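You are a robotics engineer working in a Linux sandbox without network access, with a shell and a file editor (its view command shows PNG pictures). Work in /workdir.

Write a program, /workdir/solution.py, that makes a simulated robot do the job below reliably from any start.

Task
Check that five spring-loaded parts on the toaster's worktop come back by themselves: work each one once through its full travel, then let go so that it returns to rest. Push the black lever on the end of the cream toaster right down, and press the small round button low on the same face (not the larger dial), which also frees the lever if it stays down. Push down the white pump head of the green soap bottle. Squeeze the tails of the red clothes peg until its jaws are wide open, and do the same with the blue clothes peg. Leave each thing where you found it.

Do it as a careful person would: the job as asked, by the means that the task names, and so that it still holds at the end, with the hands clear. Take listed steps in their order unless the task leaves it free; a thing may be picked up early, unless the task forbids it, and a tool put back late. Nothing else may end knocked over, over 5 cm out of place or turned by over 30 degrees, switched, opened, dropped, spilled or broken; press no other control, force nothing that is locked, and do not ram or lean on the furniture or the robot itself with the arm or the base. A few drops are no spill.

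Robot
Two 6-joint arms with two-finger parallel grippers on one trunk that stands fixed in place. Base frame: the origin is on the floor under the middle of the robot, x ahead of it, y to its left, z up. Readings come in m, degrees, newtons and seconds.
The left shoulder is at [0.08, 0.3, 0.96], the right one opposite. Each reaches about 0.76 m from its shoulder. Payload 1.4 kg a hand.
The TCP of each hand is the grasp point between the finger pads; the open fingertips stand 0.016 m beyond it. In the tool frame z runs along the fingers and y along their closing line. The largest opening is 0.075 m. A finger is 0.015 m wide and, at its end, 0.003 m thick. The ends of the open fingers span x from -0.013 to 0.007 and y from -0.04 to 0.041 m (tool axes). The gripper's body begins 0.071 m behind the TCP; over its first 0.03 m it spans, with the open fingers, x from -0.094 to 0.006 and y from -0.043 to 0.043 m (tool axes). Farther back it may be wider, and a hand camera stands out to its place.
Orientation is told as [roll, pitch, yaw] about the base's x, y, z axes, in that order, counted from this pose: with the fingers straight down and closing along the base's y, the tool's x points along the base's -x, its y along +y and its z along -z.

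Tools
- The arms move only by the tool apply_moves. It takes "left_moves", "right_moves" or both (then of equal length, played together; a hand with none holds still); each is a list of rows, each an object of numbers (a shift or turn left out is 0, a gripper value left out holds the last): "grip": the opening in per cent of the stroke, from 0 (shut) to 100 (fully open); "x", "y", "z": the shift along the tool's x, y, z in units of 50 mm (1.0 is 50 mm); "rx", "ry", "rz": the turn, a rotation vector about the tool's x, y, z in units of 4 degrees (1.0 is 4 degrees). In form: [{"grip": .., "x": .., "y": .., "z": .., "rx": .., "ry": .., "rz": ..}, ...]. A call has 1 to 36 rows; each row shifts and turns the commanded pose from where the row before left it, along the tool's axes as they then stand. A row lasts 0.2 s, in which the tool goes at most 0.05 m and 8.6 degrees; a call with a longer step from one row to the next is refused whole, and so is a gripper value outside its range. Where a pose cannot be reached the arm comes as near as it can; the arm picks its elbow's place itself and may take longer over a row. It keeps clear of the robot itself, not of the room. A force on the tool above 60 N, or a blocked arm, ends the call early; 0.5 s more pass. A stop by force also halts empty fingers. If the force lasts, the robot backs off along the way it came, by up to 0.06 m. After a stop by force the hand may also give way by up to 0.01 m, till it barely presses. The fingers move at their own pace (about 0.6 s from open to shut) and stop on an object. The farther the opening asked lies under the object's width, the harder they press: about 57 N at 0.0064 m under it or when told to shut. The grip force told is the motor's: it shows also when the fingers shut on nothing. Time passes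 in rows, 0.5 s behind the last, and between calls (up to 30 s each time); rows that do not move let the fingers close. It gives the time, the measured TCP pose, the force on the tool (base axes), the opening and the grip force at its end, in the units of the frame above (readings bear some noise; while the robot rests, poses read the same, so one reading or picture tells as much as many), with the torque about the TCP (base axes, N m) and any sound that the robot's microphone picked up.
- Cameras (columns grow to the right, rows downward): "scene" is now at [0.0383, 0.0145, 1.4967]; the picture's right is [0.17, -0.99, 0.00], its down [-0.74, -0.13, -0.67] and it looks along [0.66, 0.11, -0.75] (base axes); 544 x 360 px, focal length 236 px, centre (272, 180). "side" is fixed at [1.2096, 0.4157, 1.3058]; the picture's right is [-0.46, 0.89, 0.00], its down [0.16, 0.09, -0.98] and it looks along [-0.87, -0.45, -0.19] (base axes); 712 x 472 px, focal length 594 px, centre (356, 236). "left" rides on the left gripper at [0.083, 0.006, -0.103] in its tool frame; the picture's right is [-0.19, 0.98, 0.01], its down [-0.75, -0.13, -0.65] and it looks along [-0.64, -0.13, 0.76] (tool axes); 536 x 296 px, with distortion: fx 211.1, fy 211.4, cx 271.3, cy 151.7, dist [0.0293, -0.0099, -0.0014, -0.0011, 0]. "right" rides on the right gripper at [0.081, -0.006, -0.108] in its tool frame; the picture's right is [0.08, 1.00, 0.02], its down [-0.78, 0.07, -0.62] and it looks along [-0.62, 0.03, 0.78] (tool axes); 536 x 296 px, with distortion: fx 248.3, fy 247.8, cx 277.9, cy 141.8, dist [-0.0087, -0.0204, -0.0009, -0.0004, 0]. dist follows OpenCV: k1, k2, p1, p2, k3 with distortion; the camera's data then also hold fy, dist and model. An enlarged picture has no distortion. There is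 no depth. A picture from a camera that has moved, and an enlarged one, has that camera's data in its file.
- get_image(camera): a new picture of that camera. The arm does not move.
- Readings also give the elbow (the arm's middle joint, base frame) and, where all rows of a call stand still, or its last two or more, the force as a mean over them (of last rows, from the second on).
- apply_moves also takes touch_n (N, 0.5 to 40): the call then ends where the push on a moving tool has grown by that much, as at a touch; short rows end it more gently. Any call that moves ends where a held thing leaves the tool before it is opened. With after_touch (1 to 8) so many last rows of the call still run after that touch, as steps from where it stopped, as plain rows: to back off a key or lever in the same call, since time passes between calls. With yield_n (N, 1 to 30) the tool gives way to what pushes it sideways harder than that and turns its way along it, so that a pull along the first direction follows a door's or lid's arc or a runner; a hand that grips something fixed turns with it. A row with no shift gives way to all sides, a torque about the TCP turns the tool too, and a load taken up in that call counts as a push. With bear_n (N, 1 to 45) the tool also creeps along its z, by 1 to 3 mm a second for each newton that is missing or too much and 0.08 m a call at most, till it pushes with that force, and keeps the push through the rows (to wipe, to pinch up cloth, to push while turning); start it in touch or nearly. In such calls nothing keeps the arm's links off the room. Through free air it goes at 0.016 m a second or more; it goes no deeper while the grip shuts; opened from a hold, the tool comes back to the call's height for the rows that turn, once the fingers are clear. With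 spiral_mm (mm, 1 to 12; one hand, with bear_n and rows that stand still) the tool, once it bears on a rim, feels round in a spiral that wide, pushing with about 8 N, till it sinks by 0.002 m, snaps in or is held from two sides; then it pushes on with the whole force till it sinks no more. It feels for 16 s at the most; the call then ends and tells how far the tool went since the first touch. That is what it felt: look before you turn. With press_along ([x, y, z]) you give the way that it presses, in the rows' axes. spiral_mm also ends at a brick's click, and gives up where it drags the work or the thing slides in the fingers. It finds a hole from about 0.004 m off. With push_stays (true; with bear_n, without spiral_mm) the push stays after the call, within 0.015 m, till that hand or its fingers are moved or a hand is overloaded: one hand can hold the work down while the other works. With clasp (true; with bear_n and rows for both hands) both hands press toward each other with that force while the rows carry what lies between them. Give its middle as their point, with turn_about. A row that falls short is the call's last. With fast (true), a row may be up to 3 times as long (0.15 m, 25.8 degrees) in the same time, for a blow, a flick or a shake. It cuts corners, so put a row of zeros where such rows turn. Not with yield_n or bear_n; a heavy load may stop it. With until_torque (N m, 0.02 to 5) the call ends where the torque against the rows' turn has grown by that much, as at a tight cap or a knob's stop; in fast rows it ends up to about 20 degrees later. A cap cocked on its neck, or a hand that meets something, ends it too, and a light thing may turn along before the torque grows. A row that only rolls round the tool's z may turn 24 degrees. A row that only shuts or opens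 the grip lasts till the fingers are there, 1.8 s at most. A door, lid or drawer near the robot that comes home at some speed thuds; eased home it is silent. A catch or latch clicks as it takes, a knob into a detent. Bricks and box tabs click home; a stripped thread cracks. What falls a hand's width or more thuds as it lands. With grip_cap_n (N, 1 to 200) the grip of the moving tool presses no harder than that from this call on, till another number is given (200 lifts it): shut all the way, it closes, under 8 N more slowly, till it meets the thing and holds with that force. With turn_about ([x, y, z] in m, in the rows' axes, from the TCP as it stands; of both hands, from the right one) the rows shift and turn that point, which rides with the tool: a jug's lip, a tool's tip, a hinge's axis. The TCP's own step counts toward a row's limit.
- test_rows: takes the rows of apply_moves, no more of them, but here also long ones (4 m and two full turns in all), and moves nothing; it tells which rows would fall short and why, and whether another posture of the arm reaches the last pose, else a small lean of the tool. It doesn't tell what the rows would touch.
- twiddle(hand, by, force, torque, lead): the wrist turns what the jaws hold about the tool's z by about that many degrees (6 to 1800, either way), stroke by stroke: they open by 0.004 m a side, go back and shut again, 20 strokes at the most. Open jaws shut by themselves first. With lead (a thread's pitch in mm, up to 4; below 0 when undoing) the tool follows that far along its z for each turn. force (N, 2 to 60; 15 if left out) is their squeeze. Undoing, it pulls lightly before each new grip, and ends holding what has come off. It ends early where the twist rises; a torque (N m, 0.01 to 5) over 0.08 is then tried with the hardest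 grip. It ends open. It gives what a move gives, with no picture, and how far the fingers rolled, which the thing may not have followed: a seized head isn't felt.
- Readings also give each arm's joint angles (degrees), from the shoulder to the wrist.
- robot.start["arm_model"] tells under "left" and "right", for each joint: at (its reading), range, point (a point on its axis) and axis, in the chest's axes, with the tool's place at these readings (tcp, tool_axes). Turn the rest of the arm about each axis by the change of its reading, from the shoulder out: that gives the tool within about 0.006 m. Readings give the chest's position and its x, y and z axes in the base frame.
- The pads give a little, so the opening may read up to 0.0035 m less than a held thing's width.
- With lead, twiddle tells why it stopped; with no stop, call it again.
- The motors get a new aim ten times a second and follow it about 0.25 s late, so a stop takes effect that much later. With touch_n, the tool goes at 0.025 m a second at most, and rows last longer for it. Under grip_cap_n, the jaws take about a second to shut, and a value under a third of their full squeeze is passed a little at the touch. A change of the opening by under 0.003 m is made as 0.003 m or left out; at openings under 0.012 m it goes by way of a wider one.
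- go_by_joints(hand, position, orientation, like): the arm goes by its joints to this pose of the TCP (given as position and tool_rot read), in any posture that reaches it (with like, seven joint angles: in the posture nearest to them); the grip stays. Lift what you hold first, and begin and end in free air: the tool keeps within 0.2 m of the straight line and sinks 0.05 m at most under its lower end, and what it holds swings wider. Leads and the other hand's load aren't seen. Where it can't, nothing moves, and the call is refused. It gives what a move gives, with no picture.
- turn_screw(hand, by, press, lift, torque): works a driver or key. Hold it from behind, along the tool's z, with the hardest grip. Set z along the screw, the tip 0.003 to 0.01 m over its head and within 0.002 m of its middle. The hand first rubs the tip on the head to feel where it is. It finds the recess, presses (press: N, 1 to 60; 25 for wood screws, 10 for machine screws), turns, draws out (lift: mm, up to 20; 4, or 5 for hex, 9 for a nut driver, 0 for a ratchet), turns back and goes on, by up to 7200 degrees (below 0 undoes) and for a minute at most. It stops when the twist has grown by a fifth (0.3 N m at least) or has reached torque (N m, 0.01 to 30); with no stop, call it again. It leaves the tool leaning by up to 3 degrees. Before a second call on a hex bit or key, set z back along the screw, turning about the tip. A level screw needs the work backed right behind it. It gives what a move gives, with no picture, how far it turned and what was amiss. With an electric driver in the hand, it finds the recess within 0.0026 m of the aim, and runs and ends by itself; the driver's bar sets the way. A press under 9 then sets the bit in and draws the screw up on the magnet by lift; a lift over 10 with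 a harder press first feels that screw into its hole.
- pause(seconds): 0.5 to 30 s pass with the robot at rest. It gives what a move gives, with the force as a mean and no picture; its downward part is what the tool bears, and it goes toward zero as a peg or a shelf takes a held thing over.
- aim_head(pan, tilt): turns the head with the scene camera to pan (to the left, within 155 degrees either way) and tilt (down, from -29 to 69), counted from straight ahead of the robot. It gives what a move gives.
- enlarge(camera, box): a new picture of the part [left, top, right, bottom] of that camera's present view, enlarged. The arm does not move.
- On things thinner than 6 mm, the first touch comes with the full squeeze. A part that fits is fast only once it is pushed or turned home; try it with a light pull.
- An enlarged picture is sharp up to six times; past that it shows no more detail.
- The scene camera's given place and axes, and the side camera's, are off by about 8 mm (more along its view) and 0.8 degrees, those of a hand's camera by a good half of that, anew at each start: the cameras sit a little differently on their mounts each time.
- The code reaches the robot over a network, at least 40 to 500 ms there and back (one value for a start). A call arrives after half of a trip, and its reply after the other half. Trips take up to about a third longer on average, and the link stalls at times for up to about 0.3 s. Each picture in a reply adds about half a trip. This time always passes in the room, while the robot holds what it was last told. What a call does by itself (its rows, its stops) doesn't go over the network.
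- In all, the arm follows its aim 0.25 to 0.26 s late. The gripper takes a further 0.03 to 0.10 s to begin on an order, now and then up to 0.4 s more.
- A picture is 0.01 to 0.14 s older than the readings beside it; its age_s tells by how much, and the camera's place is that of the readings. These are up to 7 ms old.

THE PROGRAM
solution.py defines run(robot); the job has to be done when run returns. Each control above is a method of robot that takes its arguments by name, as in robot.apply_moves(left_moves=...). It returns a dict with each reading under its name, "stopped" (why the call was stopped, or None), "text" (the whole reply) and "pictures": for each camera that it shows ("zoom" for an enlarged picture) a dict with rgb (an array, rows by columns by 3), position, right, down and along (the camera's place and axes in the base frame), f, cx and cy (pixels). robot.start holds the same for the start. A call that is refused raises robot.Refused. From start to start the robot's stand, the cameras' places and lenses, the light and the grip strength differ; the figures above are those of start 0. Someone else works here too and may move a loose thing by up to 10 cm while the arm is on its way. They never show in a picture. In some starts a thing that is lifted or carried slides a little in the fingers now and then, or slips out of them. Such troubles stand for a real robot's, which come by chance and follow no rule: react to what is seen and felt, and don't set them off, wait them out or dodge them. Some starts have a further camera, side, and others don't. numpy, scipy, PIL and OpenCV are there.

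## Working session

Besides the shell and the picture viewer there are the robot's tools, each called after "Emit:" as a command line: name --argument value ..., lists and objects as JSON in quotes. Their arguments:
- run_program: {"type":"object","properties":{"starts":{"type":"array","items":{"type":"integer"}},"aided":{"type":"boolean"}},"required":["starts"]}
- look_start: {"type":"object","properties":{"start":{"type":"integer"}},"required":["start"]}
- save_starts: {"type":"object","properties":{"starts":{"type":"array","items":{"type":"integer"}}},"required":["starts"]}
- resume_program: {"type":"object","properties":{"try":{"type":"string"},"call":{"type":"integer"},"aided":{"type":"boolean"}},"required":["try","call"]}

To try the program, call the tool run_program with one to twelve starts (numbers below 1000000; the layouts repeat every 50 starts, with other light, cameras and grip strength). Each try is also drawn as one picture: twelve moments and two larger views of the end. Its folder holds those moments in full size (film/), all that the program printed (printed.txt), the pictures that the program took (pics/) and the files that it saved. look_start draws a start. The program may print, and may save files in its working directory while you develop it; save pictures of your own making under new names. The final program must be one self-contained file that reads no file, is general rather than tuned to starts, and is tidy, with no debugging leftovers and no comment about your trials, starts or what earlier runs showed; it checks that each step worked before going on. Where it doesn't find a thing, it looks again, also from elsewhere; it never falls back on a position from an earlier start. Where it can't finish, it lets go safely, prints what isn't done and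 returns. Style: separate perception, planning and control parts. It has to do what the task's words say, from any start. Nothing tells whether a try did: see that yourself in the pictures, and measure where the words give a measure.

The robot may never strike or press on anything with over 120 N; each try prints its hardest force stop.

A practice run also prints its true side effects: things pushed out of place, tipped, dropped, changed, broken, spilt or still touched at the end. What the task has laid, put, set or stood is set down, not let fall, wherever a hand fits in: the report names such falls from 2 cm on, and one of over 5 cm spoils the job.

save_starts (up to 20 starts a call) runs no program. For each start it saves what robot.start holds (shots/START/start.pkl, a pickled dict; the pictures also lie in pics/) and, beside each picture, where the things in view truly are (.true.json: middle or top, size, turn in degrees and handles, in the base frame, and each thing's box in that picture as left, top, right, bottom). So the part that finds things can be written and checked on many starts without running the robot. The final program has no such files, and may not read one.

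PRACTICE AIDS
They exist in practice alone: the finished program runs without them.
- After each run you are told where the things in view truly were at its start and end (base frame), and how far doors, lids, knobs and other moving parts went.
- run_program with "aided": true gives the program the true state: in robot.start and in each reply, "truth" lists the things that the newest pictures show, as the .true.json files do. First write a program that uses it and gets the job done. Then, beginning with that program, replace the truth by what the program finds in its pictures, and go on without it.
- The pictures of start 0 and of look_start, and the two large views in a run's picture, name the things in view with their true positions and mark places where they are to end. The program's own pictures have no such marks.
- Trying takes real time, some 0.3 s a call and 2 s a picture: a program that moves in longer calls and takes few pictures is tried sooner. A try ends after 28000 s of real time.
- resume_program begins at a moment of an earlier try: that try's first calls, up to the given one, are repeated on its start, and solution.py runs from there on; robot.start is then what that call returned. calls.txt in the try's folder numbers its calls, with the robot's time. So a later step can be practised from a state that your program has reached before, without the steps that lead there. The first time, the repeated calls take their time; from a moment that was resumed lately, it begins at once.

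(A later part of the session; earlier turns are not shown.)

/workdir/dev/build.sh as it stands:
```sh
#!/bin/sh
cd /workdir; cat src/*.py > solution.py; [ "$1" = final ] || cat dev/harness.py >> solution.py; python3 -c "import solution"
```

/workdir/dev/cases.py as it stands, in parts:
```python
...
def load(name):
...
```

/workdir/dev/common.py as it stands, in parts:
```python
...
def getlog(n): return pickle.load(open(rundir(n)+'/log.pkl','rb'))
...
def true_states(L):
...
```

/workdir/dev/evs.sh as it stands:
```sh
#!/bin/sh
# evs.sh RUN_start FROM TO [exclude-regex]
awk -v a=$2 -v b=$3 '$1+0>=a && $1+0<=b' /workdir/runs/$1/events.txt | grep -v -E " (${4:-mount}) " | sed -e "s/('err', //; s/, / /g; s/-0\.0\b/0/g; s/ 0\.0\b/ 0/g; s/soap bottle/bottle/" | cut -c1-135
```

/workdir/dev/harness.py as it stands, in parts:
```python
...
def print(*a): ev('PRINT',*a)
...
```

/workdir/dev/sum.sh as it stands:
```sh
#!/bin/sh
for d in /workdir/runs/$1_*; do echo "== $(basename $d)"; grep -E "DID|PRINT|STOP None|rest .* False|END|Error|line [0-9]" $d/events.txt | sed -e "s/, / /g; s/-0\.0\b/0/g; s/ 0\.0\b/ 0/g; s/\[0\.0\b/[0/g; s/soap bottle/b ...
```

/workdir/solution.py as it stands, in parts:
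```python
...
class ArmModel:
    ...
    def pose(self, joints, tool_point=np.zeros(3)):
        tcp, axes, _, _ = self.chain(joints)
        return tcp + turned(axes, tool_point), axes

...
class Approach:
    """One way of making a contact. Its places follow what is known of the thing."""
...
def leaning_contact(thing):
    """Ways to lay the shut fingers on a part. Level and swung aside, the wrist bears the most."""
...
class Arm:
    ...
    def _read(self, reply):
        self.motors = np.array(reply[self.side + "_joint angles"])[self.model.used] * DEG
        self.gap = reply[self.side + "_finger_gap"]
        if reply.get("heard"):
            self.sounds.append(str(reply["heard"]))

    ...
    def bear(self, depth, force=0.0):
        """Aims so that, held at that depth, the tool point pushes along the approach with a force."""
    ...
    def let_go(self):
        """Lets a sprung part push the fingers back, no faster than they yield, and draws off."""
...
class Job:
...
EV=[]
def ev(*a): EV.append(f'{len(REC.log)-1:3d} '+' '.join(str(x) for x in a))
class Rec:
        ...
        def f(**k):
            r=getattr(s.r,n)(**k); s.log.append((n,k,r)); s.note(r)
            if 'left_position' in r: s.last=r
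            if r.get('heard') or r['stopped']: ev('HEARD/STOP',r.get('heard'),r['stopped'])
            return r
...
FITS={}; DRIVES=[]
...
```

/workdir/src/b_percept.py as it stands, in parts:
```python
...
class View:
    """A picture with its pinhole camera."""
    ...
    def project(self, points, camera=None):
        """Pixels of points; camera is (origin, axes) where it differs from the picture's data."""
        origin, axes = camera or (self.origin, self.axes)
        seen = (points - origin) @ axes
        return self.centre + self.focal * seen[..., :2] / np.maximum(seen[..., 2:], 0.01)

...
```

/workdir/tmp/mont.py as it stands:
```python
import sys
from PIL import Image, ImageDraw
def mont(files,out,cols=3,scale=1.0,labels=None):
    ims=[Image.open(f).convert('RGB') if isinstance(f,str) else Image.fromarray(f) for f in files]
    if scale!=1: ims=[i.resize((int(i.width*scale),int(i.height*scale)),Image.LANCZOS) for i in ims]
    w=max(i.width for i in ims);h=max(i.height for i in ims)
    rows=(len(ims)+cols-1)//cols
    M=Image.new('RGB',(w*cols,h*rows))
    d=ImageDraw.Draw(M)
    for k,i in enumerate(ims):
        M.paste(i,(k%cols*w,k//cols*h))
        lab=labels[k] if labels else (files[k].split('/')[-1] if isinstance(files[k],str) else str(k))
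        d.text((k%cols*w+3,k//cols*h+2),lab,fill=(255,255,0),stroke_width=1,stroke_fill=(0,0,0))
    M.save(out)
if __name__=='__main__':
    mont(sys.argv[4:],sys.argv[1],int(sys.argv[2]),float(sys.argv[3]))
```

Emit:
run_program --starts '[0,2,3,6,7,8]' --aided true

```text
start 0: the program ran to its end; ended at 398 s after 238 calls; force stops 0; side effects: none; picture: runs/015_start0/film.png
truly, at the start (base frame, m): toaster lever middle [0.712, -0.245, 1.036], slid to -0.0 (shut 0.0, open 0.076); toaster cancel button middle [0.664, -0.146, 0.948], slid to -0.0 (shut 0.0, open 0.002); washing-up liquid pump head middle [0.675, 0.133, 1.074], slid to -0.0 (shut 0.0, open 0.016); seventh clothes peg jaw middle [0.559, -0.022, 0.915], turned to -0.0 degrees (shut 0.0, open 16.0); ninth clothes peg jaw middle [0.537, -0.092, 0.915], turned to -0.0 degrees (shut 0.0, open 16.0); toaster browning dial middle [0.617, -0.184, 0.948], turned to 100.0 degrees (shut 0.0, open 250.0); clothes peg middle [0.544, -0.088, 0.915], turned 39.0 degrees; washing-up liquid pump middle [0.68, 0.15, 0.978], turned -18.0 degrees; clothes peg middle [0.568, -0.02, 0.915], turned 20.0 degrees; toaster middle [0.732, -0.269, 1.005], turned -138.0 degrees
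truly, at the end (base frame, m): toaster lever middle [0.712, -0.245, 1.036], slid to -0.0 (shut 0.0, open 0.076); toaster cancel button middle [0.664, -0.146, 0.948], slid to -0.0 (shut 0.0, open 0.002); washing-up liquid pump head middle [0.675, 0.133, 1.074], slid to -0.0 (shut 0.0, open 0.016); seventh clothes peg jaw middle [0.556, -0.023, 0.915], turned to -0.0 degrees (shut 0.0, open 16.0); ninth clothes peg jaw middle [0.544, -0.087, 0.915], turned to -0.0 degrees (shut 0.0, open 16.0); toaster browning dial middle [0.617, -0.184, 0.948], turned to 100.0 degrees (shut 0.0, open 250.0); clothes peg middle [0.551, -0.083, 0.915], turned 37.0 degrees; washing-up liquid pump middle [0.681, 0.15, 0.978], turned -18.0 degrees; toaster middle [0.732, -0.269, 1.005], turned -138.0 degrees; clothes peg middle [0.565, -0.021, 0.915], turned 19.0 degrees
truly, parts that move: toaster lever slides from 0 (shut) to 76 (open) mm: -0 at the start, -0 to 75.9 on the way, -0 at the end; toaster cancel button slides from 0 (shut) to 2 (open) mm: -0 at the start, -0 to 2 on the way, -0 at the end; washing-up liquid pump head slides from 0 (shut) to 16 (open) mm: -0 at the start, -0 to 9.1 on the way, -0 at the end; seventh clothes peg jaw turns from 0 (shut) to 16 (open) degrees: -0 at the start, -0 to 16 on the way, -0 at the end; ninth clothes peg jaw turns from 0 (shut) to 16 (open) degrees: -0 at the start, -0 to 16 on the way, -0 at the end; toaster browning dial turns from 0 (shut) to 250 (open) degrees: 100 at the start, 100 to 100 on the way, 100 at the end; hood isolator switch turns from 0 (shut) to 50 (open) degrees: 0 at the start, 0 to 0 on the way, 0 at the end; kettle switch turns from 0 (shut) to 14 (open) degrees: 0 at the start, 0 to 0 on the way, 0 at the end

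start 2: the program ran to its end; ended at 230 s after 173 calls; force stops 0; side effects: spilled 3 ml or g; picture: runs/015_start2/film.png
truly, at the start (base frame, m): toaster lever middle [0.614, -0.236, 1.031], slid to -0.0 (shut 0.0, open 0.076); toaster cancel button middle [0.568, -0.136, 0.942], slid to -0.0 (shut 0.0, open 0.002); washing-up liquid pump head middle [0.591, 0.068, 1.068], slid to -0.0 (shut 0.0, open 0.016); seventh clothes peg jaw middle [0.473, 0.029, 0.91], turned to -0.0 degrees (shut 0.0, open 16.0); ninth clothes peg jaw middle [0.392, -0.103, 0.91], turned to -0.0 degrees (shut 0.0, open 16.0); clothes peg middle [0.401, -0.102, 0.91], turned 11.0 degrees; toaster browning dial middle [0.52, -0.172, 0.942], turned to 100.0 degrees (shut 0.0, open 250.0); clothes peg middle [0.482, 0.03, 0.91], turned 17.0 degrees; washing-up liquid pump middle [0.609, 0.073, 0.972], turned -73.0 degrees; toaster middle [0.634, -0.26, 0.999], turned -140.0 degrees
truly, at the end (base frame, m): toaster lever middle [0.614, -0.236, 1.031], slid to -0.0 (shut 0.0, open 0.076); toaster cancel button middle [0.568, -0.136, 0.942], slid to -0.0 (shut 0.0, open 0.002); washing-up liquid pump head middle [0.59, 0.068, 1.069], slid to -0.0 (shut 0.0, open 0.016); seventh clothes peg jaw middle [0.477, 0.03, 0.91], turned to -0.0 degrees (shut 0.0, open 16.0); ninth clothes peg jaw middle [0.389, -0.102, 0.91], turned to -0.0 degrees (shut 0.0, open 16.0); toaster browning dial middle [0.52, -0.172, 0.942], turned to 100.0 degrees (shut 0.0, open 250.0); clothes peg middle [0.399, -0.101, 0.91], turned 12.0 degrees; toaster middle [0.634, -0.26, 0.999], turned -140.0 degrees; hood isolator switch middle [0.641, -0.487, 1.2], turned to 0.0 degrees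 (shut 0.0, open 50.0); fridge isolator switch middle [0.672, -0.461, 1.2], turned to 0.0 degrees (shut 0.0, open 50.0); clothes peg middle [0.486, 0.032, 0.91], turned 18.0 degrees; washing-up liquid pump middle [0.607, 0.074, 0.972], turned -72.0 degrees; oven isolator switch middle [0.703, -0.435, 1.2], turned to 0.0 degrees (shut 0.0, open 50.0); dishwasher isolator switch middle [0.733, -0.409, 1.2], turned to 0.0 degrees (shut 0.0, open 50.0)
truly, parts that move: toaster lever slides from 0 (shut) to 76 (open) mm: -0 at the start, -0 to 76 on the way, -0 at the end; toaster cancel button slides from 0 (shut) to 2 (open) mm: -0 at the start, -0 to 2 on the way, -0 at the end; washing-up liquid pump head slides from 0 (shut) to 16 (open) mm: -0 at the start, -0 to 16 on the way, -0 at the end; seventh clothes peg jaw turns from 0 (shut) to 16 (open) degrees: -0 at the start, -0 to 16 on the way, -0 at the end; ninth clothes peg jaw turns from 0 (shut) to 16 (open) degrees: -0 at the start, -0 to 16 on the way, -0 at the end; toaster browning dial turns from 0 (shut) to 250 (open) degrees: 100 at the start, 100 to 100 on the way, 100 at the end; hood isolator switch turns from 0 (shut) to 50 (open) degrees: 0 at the start, 0 to 0 on the way, 0 at the end; fridge isolator switch turns from 0 (shut) to 50 (open) degrees: 0 at the start, 0 to 0 on the way, 0 at the end

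start 3: the program ran to its end; ended at 261 s after 182 calls; force stops 0; side effects: spilled 3 ml or g; picture: runs/015_start3/film.png
truly, at the start (base frame, m): toaster lever middle [0.611, -0.262, 1.041], slid to -0.0 (shut 0.0, open 0.076); washing-up liquid pump head middle [0.533, 0.039, 1.079], slid to -0.0 (shut 0.0, open 0.016); seventh clothes peg jaw middle [0.447, 0.02, 0.92], turned to -0.0 degrees (shut 0.0, open 16.0); ninth clothes peg jaw middle [0.431, -0.15, 0.92], turned to -0.0 degrees (shut 0.0, open 16.0); toaster browning dial middle [0.517, -0.198, 0.953], turned to 100.0 degrees (shut 0.0, open 250.0); clothes peg middle [0.436, -0.143, 0.92], turned 60.0 degrees; clothes peg middle [0.455, 0.017, 0.92], turned -11.0 degrees; toaster middle [0.631, -0.286, 1.01], turned -140.0 degrees; washing-up liquid pump middle [0.549, 0.048, 0.982], turned -61.0 degrees; saucepan middle [0.758, 0.255, 0.964], turned -158.0 degrees; hood isolator switch middle [0.64, -0.512, 1.211], turned to 0.0 degrees (shut 0.0, open 50.0); fridge isolator switch middle [0.671, -0.486, 1.211], turned to 0.0 degrees (shut 0.0, open 50.0)
truly, at the end (base frame, m): toaster lever middle [0.612, -0.263, 1.041], slid to -0.0 (shut 0.0, open 0.076); toaster cancel button middle [0.567, -0.163, 0.953], slid to -0.0 (shut 0.0, open 0.002); washing-up liquid pump head middle [0.533, 0.04, 1.079], slid to -0.0 (shut 0.0, open 0.016); seventh clothes peg jaw middle [0.442, 0.024, 0.92], turned to -0.0 degrees (shut 0.0, open 16.0); ninth clothes peg jaw middle [0.426, -0.158, 0.92], turned to -0.0 degrees (shut 0.0, open 16.0); toaster browning dial middle [0.519, -0.198, 0.953], turned to 100.0 degrees (shut 0.0, open 250.0); clothes peg middle [0.431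, -0.151, 0.92], turned 61.0 degrees; toaster middle [0.632, -0.286, 1.01], turned -140.0 degrees; hood isolator switch middle [0.64, -0.512, 1.211], turned to 0.0 degrees (shut 0.0, open 50.0); washing-up liquid pump middle [0.549, 0.048, 0.982], turned -61.0 degrees; clothes peg middle [0.45, 0.022, 0.92], turned -8.0 degrees; fridge isolator switch middle [0.671, -0.486, 1.211], turned to 0.0 degrees (shut 0.0, open 50.0); oven isolator switch middle [0.701, -0.46, 1.211], turned to 0.0 degrees (shut 0.0, open 50.0); dishwasher isolator switch middle [0.732, -0.434, 1.211], turned to 0.0 degrees (shut 0.0, open 50.0)
truly, parts that move: toaster lever slides from 0 (shut) to 76 (open) mm: -0 at the start, -0 to 76 on the way, -0 at the end; washing-up liquid pump head slides from 0 (shut) to 16 (open) mm: -0 at the start, -0 to 16 on the way, -0 at the end; seventh clothes peg jaw turns from 0 (shut) to 16 (open) degrees: -0 at the start, -0 to 16 on the way, -0 at the end; ninth clothes peg jaw turns from 0 (shut) to 16 (open) degrees: -0 at the start, -0 to 16 on the way, -0 at the end; toaster browning dial turns from 0 (shut) to 250 (open) degrees: 100 at the start, 100 to 100 on the way, 100 at the end; hood isolator switch turns from 0 (shut) to 50 (open) degrees: 0 at the start, 0 to 0 on the way, 0 at the end; fridge isolator switch turns from 0 (shut) to 50 (open) degrees: 0 at the start, 0 to 0 on the way, 0 at the end; oven isolator switch turns from 0 (shut) to 50 (open) degrees: 0 at the start, 0 to 0 on the way, 0 at the end

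start 6: the program ran to its end; ended at 386 s after 258 calls; force stops 0; side effects: spilled 4 ml or g; picture: runs/015_start6/film.png
truly, at the start (base frame, m): toaster lever middle [0.655, -0.258, 1.039], slid to -0.0 (shut 0.0, open 0.076); toaster cancel button middle [0.611, -0.157, 0.951], slid to -0.0 (shut 0.0, open 0.002); washing-up liquid pump head middle [0.671, 0.069, 1.077], slid to -0.0 (shut 0.0, open 0.016); seventh clothes peg jaw middle [0.508, -0.01, 0.918], turned to -0.0 degrees (shut 0.0, open 16.0); ninth clothes peg jaw middle [0.419, -0.115, 0.918], turned to -0.0 degrees (shut 0.0, open 16.0); clothes peg middle [0.428, -0.116, 0.918], turned -3.0 degrees; toaster browning dial middle [0.563, -0.192, 0.951], turned to 100.0 degrees (shut 0.0, open 250.0); clothes peg middle [0.509, -0.001, 0.918], turned 91.0 degrees; toaster middle [0.675, -0.282, 1.008], turned -141.0 degrees; washing-up liquid pump middle [0.688, 0.063, 0.981], turned -109.0 degrees
truly, at the end (base frame, m): toaster lever middle [0.655, -0.258, 1.039], slid to -0.0 (shut 0.0, open 0.076); toaster cancel button middle [0.611, -0.157, 0.951], slid to -0.0 (shut 0.0, open 0.002); washing-up liquid pump head middle [0.668, 0.068, 1.077], slid to -0.0 (shut 0.0, open 0.016); seventh clothes peg jaw middle [0.508, -0.01, 0.918], turned to -0.0 degrees (shut 0.0, open 16.0); ninth clothes peg jaw middle [0.419, -0.115, 0.918], turned to -0.0 degrees (shut 0.0, open 16.0); clothes peg middle [0.429, -0.116, 0.918], turned -3.0 degrees; toaster browning dial middle [0.563, -0.192, 0.951], turned to 100.0 degrees (shut 0.0, open 250.0); toaster middle [0.675, -0.282, 1.008], turned -141.0 degrees; hood isolator switch middle [0.679, -0.508, 1.209], turned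 to 0.0 degrees (shut 0.0, open 50.0); clothes peg middle [0.509, -0.001, 0.918], turned 91.0 degrees; fridge isolator switch middle [0.71, -0.483, 1.209], turned to 0.0 degrees (shut 0.0, open 50.0); washing-up liquid pump middle [0.685, 0.063, 0.981], turned -107.0 degrees
truly, parts that move: toaster lever slides from 0 (shut) to 76 (open) mm: -0 at the start, -0 to 76 on the way, -0 at the end; toaster cancel button slides from 0 (shut) to 2 (open) mm: -0 at the start, -0 to 2 on the way, -0 at the end; washing-up liquid pump head slides from 0 (shut) to 16 (open) mm: -0 at the start, -0 to 16 on the way, -0 at the end; seventh clothes peg jaw turns from 0 (shut) to 16 (open) degrees: -0 at the start, -0 to -0 on the way, -0 at the end; ninth clothes peg jaw turns from 0 (shut) to 16 (open) degrees: -0 at the start, -0 to 16 on the way, -0 at the end; toaster browning dial turns from 0 (shut) to 250 (open) degrees: 100 at the start, 100 to 100 on the way, 100 at the end; hood isolator switch turns from 0 (shut) to 50 (open) degrees: 0 at the start, 0 to 0 on the way, 0 at the end; fridge isolator switch turns from 0 (shut) to 50 (open) degrees: 0 at the start, 0 to 0 on the way, 0 at the end

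start 7: the program ran to its end; ended at 281 s after 183 calls; force stops 0; side effects: none; picture: runs/015_start7/film.png
truly, at the start (base frame, m): toaster lever middle [0.634, -0.26, 1.032], slid to -0.0 (shut 0.0, open 0.076); toaster cancel button middle [0.583, -0.163, 0.944], slid to -0.0 (shut 0.0, open 0.002); washing-up liquid pump head middle [0.607, 0.064, 1.07], slid to -0.0 (shut 0.0, open 0.016); seventh clothes peg jaw middle [0.515, 0.046, 0.911], turned to -0.0 degrees (shut 0.0, open 16.0); ninth clothes peg jaw middle [0.434, -0.177, 0.911], turned to -0.0 degrees (shut 0.0, open 16.0); clothes peg middle [0.436, -0.168, 0.911], turned 83.0 degrees; toaster browning dial middle [0.537, -0.201, 0.944], turned to 100.0 degrees (shut 0.0, open 250.0); clothes peg middle [0.521, 0.053, 0.911], turned 52.0 degrees; washing-up liquid pump middle [0.625, 0.068, 0.973], turned -77.0 degrees; toaster middle [0.655, -0.283, 1.001], turned -136.0 degrees; saucepan middle [0.698, 0.252, 0.954], turned 174.0 degrees; saucepan lid middle [0.781, 0.244, 1.021], turned 174.0 degrees
truly, at the end (base frame, m): toaster lever middle [0.634, -0.26, 1.032], slid to -0.0 (shut 0.0, open 0.076); toaster cancel button middle [0.583, -0.163, 0.944], slid to -0.0 (shut 0.0, open 0.002); washing-up liquid pump head middle [0.608, 0.064, 1.07], slid to -0.0 (shut 0.0, open 0.016); seventh clothes peg jaw middle [0.517, 0.047, 0.911], turned to -0.0 degrees (shut 0.0, open 16.0); ninth clothes peg jaw middle [0.436, -0.177, 0.911], turned to -0.0 degrees (shut 0.0, open 16.0); clothes peg middle [0.438, -0.167, 0.911], turned 83.0 degrees; toaster browning dial middle [0.537, -0.201, 0.944], turned to 100.0 degrees (shut 0.0, open 250.0); toaster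 middle [0.655, -0.283, 1.001], turned -137.0 degrees; clothes peg middle [0.525, 0.053, 0.911], turned 45.0 degrees; hood isolator switch middle [0.676, -0.508, 1.202], turned to 0.0 degrees (shut 0.0, open 50.0); fridge isolator switch middle [0.705, -0.481, 1.202], turned to 0.0 degrees (shut 0.0, open 50.0); washing-up liquid pump middle [0.625, 0.068, 0.973], turned -77.0 degrees; oven isolator switch middle [0.734, -0.453, 1.202], turned to 0.0 degrees (shut 0.0, open 50.0); saucepan middle [0.698, 0.252, 0.954], turned 174.0 degrees; dishwasher isolator switch middle [0.763, -0.426, 1.202], turned to 0.0 degrees (shut 0.0, open 50.0)
truly, parts that move: toaster lever slides from 0 (shut) to 76 (open) mm: -0 at the start, -0 to 76 on the way, -0 at the end; toaster cancel button slides from 0 (shut) to 2 (open) mm: -0 at the start, -0 to 2 on the way, -0 at the end; washing-up liquid pump head slides from 0 (shut) to 16 (open) mm: -0 at the start, -0 to 12 on the way, -0 at the end; seventh clothes peg jaw turns from 0 (shut) to 16 (open) degrees: -0 at the start, -0 to 16 on the way, -0 at the end; ninth clothes peg jaw turns from 0 (shut) to 16 (open) degrees: -0 at the start, -0 to 16 on the way, -0 at the end; toaster browning dial turns from 0 (shut) to 250 (open) degrees: 100 at the start, 100 to 100 on the way, 100 at the end; hood isolator switch turns from 0 (shut) to 50 (open) degrees: 0 at the start, 0 to 0 on the way, 0 at the end; fridge isolator switch turns from 0 (shut) to 50 (open) degrees: 0 at the start, 0 to 0 on the way, 0 at the end

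start 8: the program ran to its end; ended at 253 s after 173 calls; force stops 0; side effects: spilled 3 ml or g; picture: runs/015_start8/film.png
truly, at the start (base frame, m): toaster lever middle [0.688, -0.265, 1.03], slid to -0.0 (shut 0.0, open 0.076); washing-up liquid pump head middle [0.63, 0.065, 1.068], slid to -0.0 (shut 0.0, open 0.016); seventh clothes peg jaw middle [0.569, -0.004, 0.909], turned to -0.0 degrees (shut 0.0, open 16.0); ninth clothes peg jaw middle [0.478, -0.149, 0.909], turned to -0.0 degrees (shut 0.0, open 16.0); clothes peg middle [0.485, -0.146, 0.909], turned 33.0 degrees; toaster browning dial middle [0.595, -0.2, 0.942], turned to 100.0 degrees (shut 0.0, open 250.0); washing-up liquid pump middle [0.635, 0.082, 0.971], turned -17.0 degrees; toaster middle [0.708, -0.289, 0.999], turned -140.0 degrees
truly, at the end (base frame, m): toaster lever middle [0.688, -0.265, 1.03], slid to -0.0 (shut 0.0, open 0.076); toaster cancel button middle [0.644, -0.164, 0.942], slid to -0.0 (shut 0.0, open 0.002); washing-up liquid pump head middle [0.631, 0.064, 1.068], slid to -0.0 (shut 0.0, open 0.016); seventh clothes peg jaw middle [0.57, 0.001, 0.909], turned to -0.0 degrees (shut 0.0, open 16.0); ninth clothes peg jaw middle [0.478, -0.149, 0.909], turned to -0.0 degrees (shut 0.0, open 16.0); clothes peg middle [0.486, -0.146, 0.909], turned 33.0 degrees; toaster browning dial middle [0.595, -0.2, 0.942], turned to 100.0 degrees (shut 0.0, open 250.0); toaster middle [0.708, -0.289, 0.999], turned -140.0 degrees; washing-up liquid pump middle [0.636, 0.081, 0.971], turned -17.0 degrees; hood isolator switch middle [0.714, -0.515, 1.2], turned to 0.0 degrees (shut 0.0, open 50.0); fridge isolator switch middle [0.745, -0.49,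 1.2], turned to 0.0 degrees (shut 0.0, open 50.0); clothes peg middle [0.578, -0.002, 0.909], turned -18.0 degrees
truly, parts that move: toaster lever slides from 0 (shut) to 76 (open) mm: -0 at the start, -0 to 76 on the way, -0 at the end; washing-up liquid pump head slides from 0 (shut) to 16 (open) mm: -0 at the start, -0 to 16 on the way, -0 at the end; seventh clothes peg jaw turns from 0 (shut) to 16 (open) degrees: -0 at the start, -0 to 16 on the way, -0 at the end; ninth clothes peg jaw turns from 0 (shut) to 16 (open) degrees: -0 at the start, -0 to 16 on the way, -0 at the end; toaster browning dial turns from 0 (shut) to 250 (open) degrees: 100 at the start, 100 to 100 on the way, 100 at the end; hood isolator switch turns from 0 (shut) to 50 (open) degrees: 0 at the start, 0 to 0 on the way, 0 at the end; fridge isolator switch turns from 0 (shut) to 50 (open) degrees: 0 at the start, 0 to 0 on the way, 0 at the end; toaster cancel button slides from 0 (shut) to 2 (open) mm: -0 at the start, -0 to 2 on the way, -0 at the end
```

```bash
cd /workdir && sh dev/sum.sh 015
```

```text
== 015_start0
 45 push_down toaster True [(r 29.3 0 [-1.3 -0.8 -75.6])] [0.0759 0 0 0 0]
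 76 press_button toaster None [(l 0 0 [-5.5 -1.7 4.8])] [0.0754 0 0 0 0]
 76 PRINT toaster button: the fingers do not line up with the toaster
 99 press_button toaster True [(l 4.0 0 [1.7 2.0 -2.2])] [0 0.002 0 0 0]
145 PRINT the bottle is too stiff
145 push_down bottle False [(l 26.0 0 [-0.7 -0.3 -9.7])] [0 0 0.0089 0 0]
175 squeeze red peg True [(l 0 0.0068 [1.3 -0.3 0.9])] [0 0 0 16.0 0]
178 PRINT after the red peg: the left arm is held back
202 squeeze blue peg None [(r 0 0 [1.1 0.3 4.9])] [0 0 0 0 0]
202 PRINT blue peg: the fingers shut to 0 mm not on the tails ends
230 squeeze blue peg True [(r 0 0.0065 [1.3 3.0 1.9])] [0 0 0 0 16.0]
238 PRINT Not done: soap pump
238 END t 396.4 cpu 38
== 015_start2
 36 push_down toaster True [(r 12.0 0 [-0.6 -1.0 -75.0])] [0.076 0 0 0 0]
 64 press_button toaster True [(l 6.0 0 [2.6 -0.1 -2.2])] [0 0.002 0 0 0]
102 push_down bottle True [(l 16.0 0 [-0.8 0.1 -16.1])] [0 0 0.016 0 0]
138 squeeze red peg True [(l 0 0.0069 [2.6 5.3 -1.8])] [0 0 0 16.0 0]
165 squeeze blue peg True [(r 0 0.0072 [-0.5 4.8 -2.7])] [0 0 0 0 16.0]
173 PRINT All five parts came back.
173 END t 229.6 cpu 28
== 015_start3
 32 push_down toaster True [(r 6.0 0 [0.3 -0.5 -74.4])] [0.076 0 0 0 0]
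 63 press_button toaster True [(l 11.0 0 [3.4 -3.3 -0.3])] [0 0.0011 0 0 0]
112 push_down bottle True [(l 39.0 0 [-1.8 1.1 -14.5])] [0 0 0.016 0 0]
147 squeeze red peg True [(r 0 0.007 [-0.2 -11.2 -0.8])] [0 0 0 16.0 0]
174 squeeze blue peg True [(l 0 0.0066 [-1.0 -0.4 -0.7])] [0 0 0 0 16.0]
182 PRINT All five parts came back.
182 END t 260.3 cpu 27
== 015_start6
 35 push_down toaster True [(r 12.0 0 [-1.4 -1.8 -75.3])] [0.076 0 0 0 0]
 61 press_button toaster True [(l 4.0 0 [3.0 -0.7 -3.0])] [0 0.002 0 0 0]
106 PRINT the bottle is too stiff
106 push_down bottle False [(l 24.0 0 [-4.1 -6.9 -12.8])] [0 0 0.016 0 0]
134 squeeze red peg None [(l 0 0 [0.8 -3.1 1.2])] [0 0 0 0 0]
134 PRINT red peg: the fingers shut to 0 mm not on the tails ends
155 squeeze red peg None [(l 0 0 [1.7 -0.5 3.6])] [0 0 0 0 0]
155 PRINT red peg: the fingers shut to 0 mm not on the tails ends
180 squeeze red peg None [(l 0 0 [1.9 -0.7 4.2])] [0 0 0 0 0]
180 PRINT red peg: the fingers shut to 0 mm not on the tails ends
203 squeeze red peg None [(l 0 0 [-0.5 -0.9 3.5])] [0 0 0 0 0]
203 PRINT red peg: the fingers shut to 0 mm not on the tails ends
225 squeeze red peg None [(l 0 0 [1.1 0.6 4.2])] [0 0 0 0 0]
225 PRINT red peg: the fingers shut to 0 mm not on the tails ends
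250 squeeze blue peg True [(r 0 0.009 [0.3 0.9 -0.4])] [0 0 0 0 16.0]
258 PRINT Not done: soap pump red peg
258 END t 385.2 cpu 44
== 015_start7
 36 push_down toaster True [(r 10.0 0 [-0.7 0.1 -75.0])] [0.076 0 0 0 0]
 66 press_button toaster True [(l 8.0 0 [3.4 0.5 -2.9])] [0 0.002 0 0 0]
115 PRINT the bottle is too stiff
115 push_down bottle False [(l 29.3 0 [0.1 0.8 -12.8])] [0 0 0.012 0 0]
149 squeeze red peg True [(l 0 0.0086 [0.1 -2.6 -10.1])] [0 0 0 16.0 0]
175 squeeze blue peg True [(r 0 0.0068 [1.0 1.5 0.8])] [0 0 0 0 16.0]
183 PRINT Not done: soap pump
183 END t 279.9 cpu 29
== 015_start8
 44 push_down toaster True [(r 29.3 0 [-1.1 -0.6 -75.6])] [0.076 0 0 0 0]
 74 press_button toaster True [(l 4.0 0 [1.8 0.2 -5.4])] [0 0.002 0 0 0]
106 push_down bottle True [(l 10.0 0 [-1.2 -1.7 -15.1])] [0 0 0.016 0 0]
138 squeeze red peg True [(r 0 0.0059 [-2.6 -0.7 -2.5])] [0 0 0 16.0 0]
165 squeeze blue peg True [(r 0 0.0066 [-0.3 0.7 -5.0])] [0 0 0 0 16.0]
173 PRINT All five parts came back.
173 END t 252.3 cpu 27
```

```bash
cd /workdir && python3 - <<'E'
exec(open('/workdir/dev/common.py').read())
ims=[];labs=[]
for n in ('15s0','15s7','15s2','15s3','15s8','15s6','12s9',7):
    log=getlog(n)
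    P=[(i,r) for i,(c,k,r) in enumerate(log) if c=='enlarge' and k['camera']=='scene' and k['box'][2]-k['box'][0]>120]
    if not P: continue
    i,r=P[-1]; v=View(r['pictures']['zoom']); b=true_states(r['truth'])['soap bottle']
    c=v.project(b[:3]+(0,0,.06)).astype(int); ims.append(cv2.getRectSubPix(v.rgb.astype(np.uint8),(130,150),tuple(map(float,c)))); labs.append(str(n))
    print(n,[(round(r['time_s']) if 'time_s' in r else '',round(t['now']*1e3,1)) for c,k,r in log if c=='apply_moves' for t in r.get('truth',[]) if 'pump head' in t['name'] and t['now']>0.006][:19])
mont(ims,'tmp/a.png',4,2,labs)
E
```

```text
15s0 [(223, 6.1), (226, 6.4), (228, 8.1), (230, 8.3), (232, 9.1), (234, 8.9), (236, 7.5)]
15s7 [(161, 6.1), (163, 7.4), (165, 8.9), (168, 10.3), (169, 10.5), (172, 12.0), (175, 8.9), (178, 6.6)]
15s2 [(123, 6.7), (125, 9.3), (127, 12.9), (129, 15.1), (131, 16.0), (133, 14.3), (135, 10.1)]
15s3 [(141, 6.8), (143, 7.6), (144, 9.2), (146, 10.6), (148, 11.8), (150, 13.8), (153, 15.8), (155, 16.0), (158, 14.2), (160, 10.3), (162, 7.7)]
15s8 [(153, 8.5), (155, 14.3), (156, 16.0), (158, 16.0), (161, 15.5), (162, 12.9), (164, 6.5)]
15s6 [(129, 7.7), (132, 11.5), (133, 10.9), (135, 13.4), (138, 16.0), (140, 16.0), (142, 16.0), (143, 16.0), (146, 16.0), (148, 16.0), (149, 16.0), (152, 16.0), (155, 16.0), (157, 13.1), (160, 8.6)]
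12s9 [(146, 6.5), (148, 7.8), (150, 9.1), (152, 10.2), (155, 12.9), (158, 14.8), (160, 16.0), (208, 6.7), (211, 7.8), (212, 9.4), (215, 10.8), (216, 11.3), (219, 13.3), (222, 15.4), (225, 16.0), (273, 6.1), (275, 7.7), (278, 9.4), (279, 10.0)]
7 []
```

View /workdir/tmp/a.png

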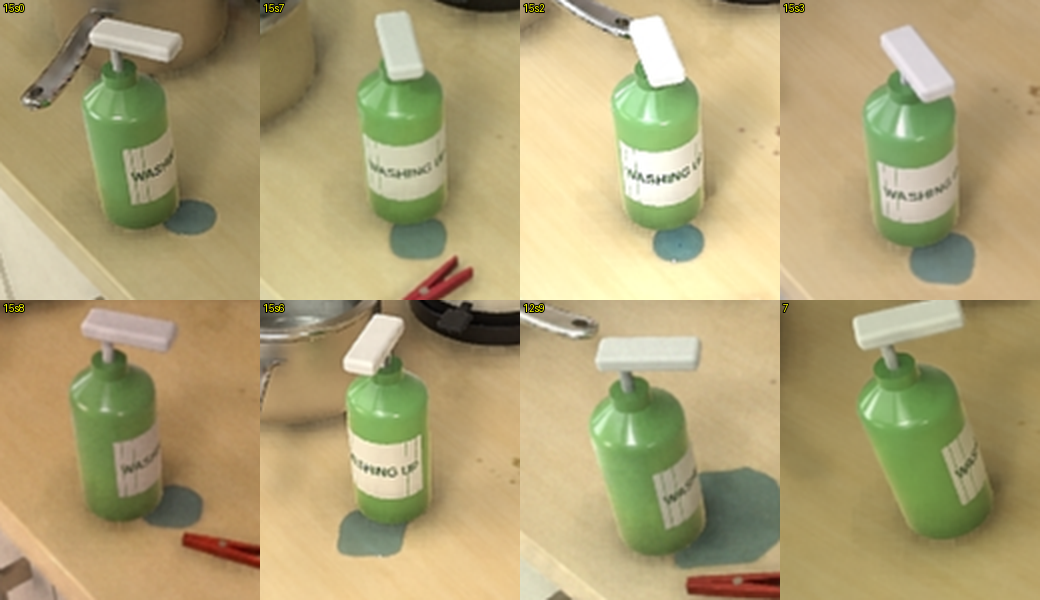

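```bash
cd /workdir && cat dev/xlib.py; sh dev/evs.sh 015_start8 90 112 'mount|head|plan'
```

```text
import numpy as np, pickle
from scipy.spatial.transform import Rotation
FD=np.diag([-1.,1,-1])
def ax(r,s): return Rotation.from_euler('xyz',r[s+'_tool_rot'],degrees=True).as_matrix()@FD
def show(tag,r,s,part='washing-up liquid pump'):
    T={t['name']:t for t in r.get('truth',[])}
    extra=[l for l in r['text'].split('\n') if not l.startswith(('left_','right_','chest','head pan','time_s'))]
    print(tag,r['time_s'],r[s+'_position'],r[s+'_joint angles'],r[s+'_ft_force'],[(t.get('now'),t.get('tilt')) for k,t in T.items() if k.startswith(part)],' | '.join(extra)[:330])
 90 grip left 0 43.5 rel None [0 0 0 0 0]
 92 look bottle [0.86] [0.9 3.7 4.0 0.6 0 -0.9]) off [-0.6 -0.3 -0.2 2.4 1.2 0.4] rel [-21.9 -48.3 56.0] trav -0.0009
 93 go left miss [-0.4 -0.4 -0.4] rel [0.5 -0.2 23.6]
 94 look bottle [0.68] [1.3 2.3 6.1 0.6 0 -0.9]) off [-0.6 -0.1 -0.2 1.3 0.8 0.4] rel [-1.2 -0.9 22.7] trav -0.0009
 95 go left miss [-0.7 1.4 -1.2] rel [-1.1 -1.1 6.8]
 96 look bottle [0.64] [0.9 1.7 8.7 0.6 0 -0.9]) off [-0.7 0.1 -0.2 0 0.2 1.2] rel [-1.6 -1.5 5.2] trav -0.0009
 97 bear 0 rel [-1.3 0.1 1.7] F [6.4 -0.2 2.9] [0 0 0.0002 0 0]
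 98 bear 2.0 rel [-0.2 -0.4 1.7] F [-1.3 0.6 0.2] [0 0 0 0 0]
 99 bear 4.0 rel [-1.5 0 -4.1] F [-3.4 -0.2 1.9] [0 0 0.0046 0 0]
100 bear 6.0 rel [-0.7 0.4 -8.7] F [-0.6 0.6 6.8] [0 0 0.0085 0 0]
101 look bottle [0.73] [1.6 1.0 10.0 0.6 0 8.5]) off [-0.7 0.1 -0.2 -1.2 -0.4 1.2] rel [-0.8 -1.5 -7.1] trav 0.0085
102 bear 8.0 rel [-1.0 -0.6 -14.7] F [-3.7 1.2 6.6] [0 0 0.0143 0 0]
103 bear 8.0 rel [-1.1 -0.5 -15.7] F [6.4 0.7 8.5] [0 0 0.016 0 0]
104 look bottle [0.76] [1.3 0.7 10.8 0.7 0 16.3]) off [-0.7 0.2 -0.3 -1.8 -0.9 1.4] rel [-0.9 -1.3 -15.2] trav 0.0163
105 bear 10.0 rel [-1.2 -1.3 -15.7] F [4.8 0.8 9.8] [0 0 0.016 0 0]
106 look bottle [0.74] [1.1 0.5 11.3 0.7 0 16.2]) off [-0.7 0.2 -0.3 -2.3 -1.1 1.6] rel [-1.2 -1.7 -15.1] trav 0.0162
106 DID push_down bottle True [('l' 10.0 0 [-1.2 -1.7 -15.1])] [0 0 0.016 0 0]
107 bear 7.0 rel [-1.2 -1.4 -15.2] F [-5.6 0.8 6.1] [0 0 0.0155 0 0]
108 bear 4.5 rel [-1.0 -1.8 -9.9] F [-1.1 0.3 4.0] [0 0 0.0129 0 0]
109 bear 2.3 rel [-1.1 -1.6 -2.2] F [4.0 0.5 3.0] [0 0 0.0065 0 0]
110 bear 0.4 rel [-1.0 -1.8 2.6] F [0.2 0.1 0] [0 0 0.0019 0 0]
111 bear 0 rel [-1.5 -0.9 8.1] F [-8.9 0.9 -2.0] [0 0 0 0 0]
112 go left miss [0.4 1.0 2.0] rel [-2.8 2.2 24.0]
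```

```bash
cd /workdir && cat > dev/res.py <<'E'

def restore(robot,d,idx):
    """Job as it stood right after the look at call idx of run d."""
    global REC
    log=pickle.load(open(f'/workdir/runs/{d}/log.pkl','rb')); F,D,L=pickle.load(open(f'/workdir/runs/{d}/fits.pkl','rb'))
    REC=Rec(robot); REC.start=log[0][2]; J=Job(REC)
    for a in J.arms:
        dd=[x for x in D if x[1]==a.side and x[0]<=idx][-1]; a._read([r for c,k,r in log[:idx+1] if 'left_position' in r][-1]); a.lags=dd[5]; a.aim=a.rest; a.raised=a.resting=a.mount_checked=True
        a.model.mount=([l[6] for l in L if l[1]==a.side]+[a.model.mount])[0]
    l=[l for l in L if l[0]==idx][0]; arm=[a for a in J.arms if a.side==l[1]][0]; arm.resting=False; arm.aim=[x for x in D if x[1]==arm.side and x[0]<=idx][-1][3]
    S={}
    for c,k,r in log[:idx+1]: S.update(true_states(r.get('truth',[])))
    th=[t for t in J.worktop.things if t.name==l[2]][0]; x=F[idx][0][4]
    for t in J.worktop.things: t.state=S[t.name].copy(); t.state[:3]+=x[:3]-S[th.name][:3]
    J.worktop.height=J.worktop.toaster.state[2]
    th.state,arm.offsets=x[:6],x[6:]
    arm.approach=Approach(leaning_contact(th),arm.model.pose(arm.joints)[1],l[10],np.array([0,0,.06]))
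    return J,arm,th
def wrapped(f):
    def run(robot):
        try: f(robot)
        except Exception: ev(traceback.format_exc())
        pickle.dump(REC.log,open('log.pkl','wb')); pickle.dump((FITS,DRIVES,LOOKS),open('fits.pkl','wb')); open('events.txt','w').write('\n'.join(EV)+'\n')
    return run
E
sh dev/build.sh; cat dev/res.py >> solution.py; cat >> solution.py <<'E'
@wrapped
def run(robot):
    J,arm,th=restore(robot,'015_start8',96)
    arm.bear(0.017,10); REC.get_image(camera='left'); arm.let_go()
E
```

```text
(no output)
```

Emit:
resume_program --try "015_start8" --call 96 --aided true

```text
start 8: the program ran to its end; ended at 165 s after 9 calls; force stops 0; side effects: spilled 3 ml or g; picture: runs/016_start8/film.png
truly, at the start (base frame, m): toaster lever middle [0.688, -0.265, 1.03], slid to -0.0 (shut 0.0, open 0.076); washing-up liquid pump head middle [0.63, 0.065, 1.068], slid to -0.0 (shut 0.0, open 0.016); seventh clothes peg jaw middle [0.569, -0.004, 0.909], turned to -0.0 degrees (shut 0.0, open 16.0); ninth clothes peg jaw middle [0.478, -0.149, 0.909], turned to -0.0 degrees (shut 0.0, open 16.0); clothes peg middle [0.485, -0.146, 0.909], turned 33.0 degrees; toaster browning dial middle [0.595, -0.2, 0.942], turned to 100.0 degrees (shut 0.0, open 250.0); washing-up liquid pump middle [0.635, 0.082, 0.971], turned -17.0 degrees; toaster middle [0.708, -0.289, 0.999], turned -140.0 degrees
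truly, at the end (base frame, m): toaster lever middle [0.688, -0.265, 1.03], slid to -0.0 (shut 0.0, open 0.076); toaster cancel button middle [0.644, -0.164, 0.942], slid to -0.0 (shut 0.0, open 0.002); washing-up liquid pump head middle [0.631, 0.064, 1.068], slid to -0.0 (shut 0.0, open 0.016); seventh clothes peg jaw middle [0.569, -0.004, 0.909], turned to -0.0 degrees (shut 0.0, open 16.0); ninth clothes peg jaw middle [0.478, -0.149, 0.909], turned to -0.0 degrees (shut 0.0, open 16.0); washing-up liquid pump middle [0.636, 0.081, 0.971], turned -17.0 degrees; clothes peg middle [0.577, -0.007, 0.909], turned -12.0 degrees; clothes peg middle [0.485, -0.146, 0.909], turned 33.0 degrees; toaster browning dial middle [0.595, -0.2, 0.942], turned to 100.0 degrees (shut 0.0, open 250.0); kettle switch middle [0.93, 0.011, 0.942], turned to 0.0 degrees (shut 0.0, open 14.0); toaster middle [0.708, -0.289, 0.999], turned -140.0 degrees; saucepan lid middle [0.975, 0.225, 1.019], turned 179.0 degrees; saucepan middle [0.891, 0.226, 0.953], turned 179.0 degrees; kettle lid middle [1.032, -0.03, 1.119], turned to -0.0 degrees (shut 0.0, open 82.0); hood isolator switch middle [0.714, -0.515, 1.2], turned to 0.0 degrees (shut 0.0, open 50.0); kettle middle [1.01, -0.048, 1.018], turned -140.0 degrees
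truly, parts that move: toaster lever slides from 0 (shut) to 76 (open) mm: -0 at the start, -0 to 76 on the way, -0 at the end; washing-up liquid pump head slides from 0 (shut) to 16 (open) mm: -0 at the start, -0 to 16 on the way, -0 at the end; seventh clothes peg jaw turns from 0 (shut) to 16 (open) degrees: -0 at the start, -0 to -0 on the way, -0 at the end; ninth clothes peg jaw turns from 0 (shut) to 16 (open) degrees: -0 at the start, -0 to -0 on the way, -0 at the end; toaster browning dial turns from 0 (shut) to 250 (open) degrees: 100 at the start, 100 to 100 on the way, 100 at the end; hood isolator switch turns from 0 (shut) to 50 (open) degrees: 0 at the start, 0 to 0 on the way, 0 at the end; fridge isolator switch turns from 0 (shut) to 50 (open) degrees: 0 at the start, 0 to 0 on the way, 0 at the end; dishwasher isolator switch turns from 0 (shut) to 50 (open) degrees: 0 at the start, 0 to 0 on the way, 0 at the end
```

```bash
cd /workdir && sh dev/evs.sh 016_start8 0 20; sh dev/build.sh; cat dev/res.py >> solution.py; cat >> solution.py <<'E'
@wrapped
def run(robot):
    J,arm,th=restore(robot,'015_start8',96)
    for k in range(20):
        arm.bear(0.017,10); arm.bear(0.008,4); arm.bear(-0.008,0)
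    arm.let_go()
E
```

```text
  1 bear 10.0 rel [-0.8 0.1 -18.3] F [-0.8 1.2 11.6] [0 None 0.016 0 0]
  3 bear 7.0 rel [-1.9 -0.6 -17.1] F [-4.1 0.8 5.2] [0 None 0.016 0 0]
  4 bear 4.5 rel [-0.7 -0.6 -13.2] F [-4.5 0.1 5.7] [0 None 0.0133 0 0]
  5 bear 2.3 rel [-1.6 -0.5 -5.7] F [2.6 -0.4 3.8] [0 None 0.0067 0 0]
  6 bear 0.4 rel [-1.6 -0.7 1.6] F [4.6 1.1 0.9] [0 None 0.0013 0 0]
  7 bear 0 rel [-1.7 -0.6 1.5] F [-4.3 0.4 0] [0 None 0 0 0]
  8 go left miss [-0.6 0 1.4] rel [-1.6 -1.2 23.4]
  9 go left miss [0.1 2.9 1.0] rel [-2.8 -0.8 61.0]
```

Emit:
resume_program --try "015_start8" --call 96 --aided true

```text
start 8: the program ran to its end; ended at 391 s after 62 calls; force stops 0; side effects: spilled 60 ml or g; something was spilt; picture: runs/017_start8/film.png
truly, at the start (base frame, m): toaster lever middle [0.688, -0.265, 1.03], slid to -0.0 (shut 0.0, open 0.076); washing-up liquid pump head middle [0.63, 0.065, 1.068], slid to -0.0 (shut 0.0, open 0.016); seventh clothes peg jaw middle [0.569, -0.004, 0.909], turned to -0.0 degrees (shut 0.0, open 16.0); ninth clothes peg jaw middle [0.478, -0.149, 0.909], turned to -0.0 degrees (shut 0.0, open 16.0); clothes peg middle [0.485, -0.146, 0.909], turned 33.0 degrees; toaster browning dial middle [0.595, -0.2, 0.942], turned to 100.0 degrees (shut 0.0, open 250.0); washing-up liquid pump middle [0.635, 0.082, 0.971], turned -17.0 degrees; toaster middle [0.708, -0.289, 0.999], turned -140.0 degrees
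truly, at the end (base frame, m): toaster lever middle [0.688, -0.265, 1.03], slid to -0.0 (shut 0.0, open 0.076); toaster cancel button middle [0.644, -0.164, 0.942], slid to -0.0 (shut 0.0, open 0.002); washing-up liquid pump head middle [0.631, 0.062, 1.068], slid to -0.0 (shut 0.0, open 0.016); seventh clothes peg jaw middle [0.569, -0.004, 0.909], turned to -0.0 degrees (shut 0.0, open 16.0); ninth clothes peg jaw middle [0.478, -0.149, 0.909], turned to -0.0 degrees (shut 0.0, open 16.0); washing-up liquid pump middle [0.637, 0.08, 0.971], turned -17.0 degrees; clothes peg middle [0.577, -0.007, 0.909], turned -12.0 degrees; clothes peg middle [0.485, -0.146, 0.909], turned 33.0 degrees; toaster browning dial middle [0.595, -0.2, 0.942], turned to 100.0 degrees (shut 0.0, open 250.0); kettle switch middle [0.93, 0.011, 0.942], turned to 0.0 degrees (shut 0.0, open 14.0); toaster middle [0.708, -0.289, 0.999], turned -140.0 degrees; saucepan lid middle [0.975, 0.225, 1.019], turned 179.0 degrees; saucepan middle [0.891, 0.226, 0.953], turned 179.0 degrees; kettle lid middle [1.032, -0.03, 1.119], turned to -0.0 degrees (shut 0.0, open 82.0); hood isolator switch middle [0.714, -0.515, 1.2], turned to 0.0 degrees (shut 0.0, open 50.0); kettle middle [1.01, -0.048, 1.018], turned -140.0 degrees
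truly, parts that move: toaster lever slides from 0 (shut) to 76 (open) mm: -0 at the start, -0 to -0 on the way, -0 at the end; washing-up liquid pump head slides from 0 (shut) to 16 (open) mm: -0 at the start, -0 to 16 on the way, -0 at the end; seventh clothes peg jaw turns from 0 (shut) to 16 (open) degrees: -0 at the start, -0 to -0 on the way, -0 at the end; ninth clothes peg jaw turns from 0 (shut) to 16 (open) degrees: -0 at the start, -0 to -0 on the way, -0 at the end; toaster browning dial turns from 0 (shut) to 250 (open) degrees: 100 at the start, 100 to 100 on the way, 100 at the end; toaster cancel button slides from 0 (shut) to 2 (open) mm: -0 at the start, -0 to -0 on the way, -0 at the end; kettle switch turns from 0 (shut) to 14 (open) degrees: 0 at the start, 0 to 0 on the way, 0 at the end; kettle lid turns from 0 (shut) to 82 (open) degrees: -0 at the start, -0 to -0 on the way, -0 at the end
```

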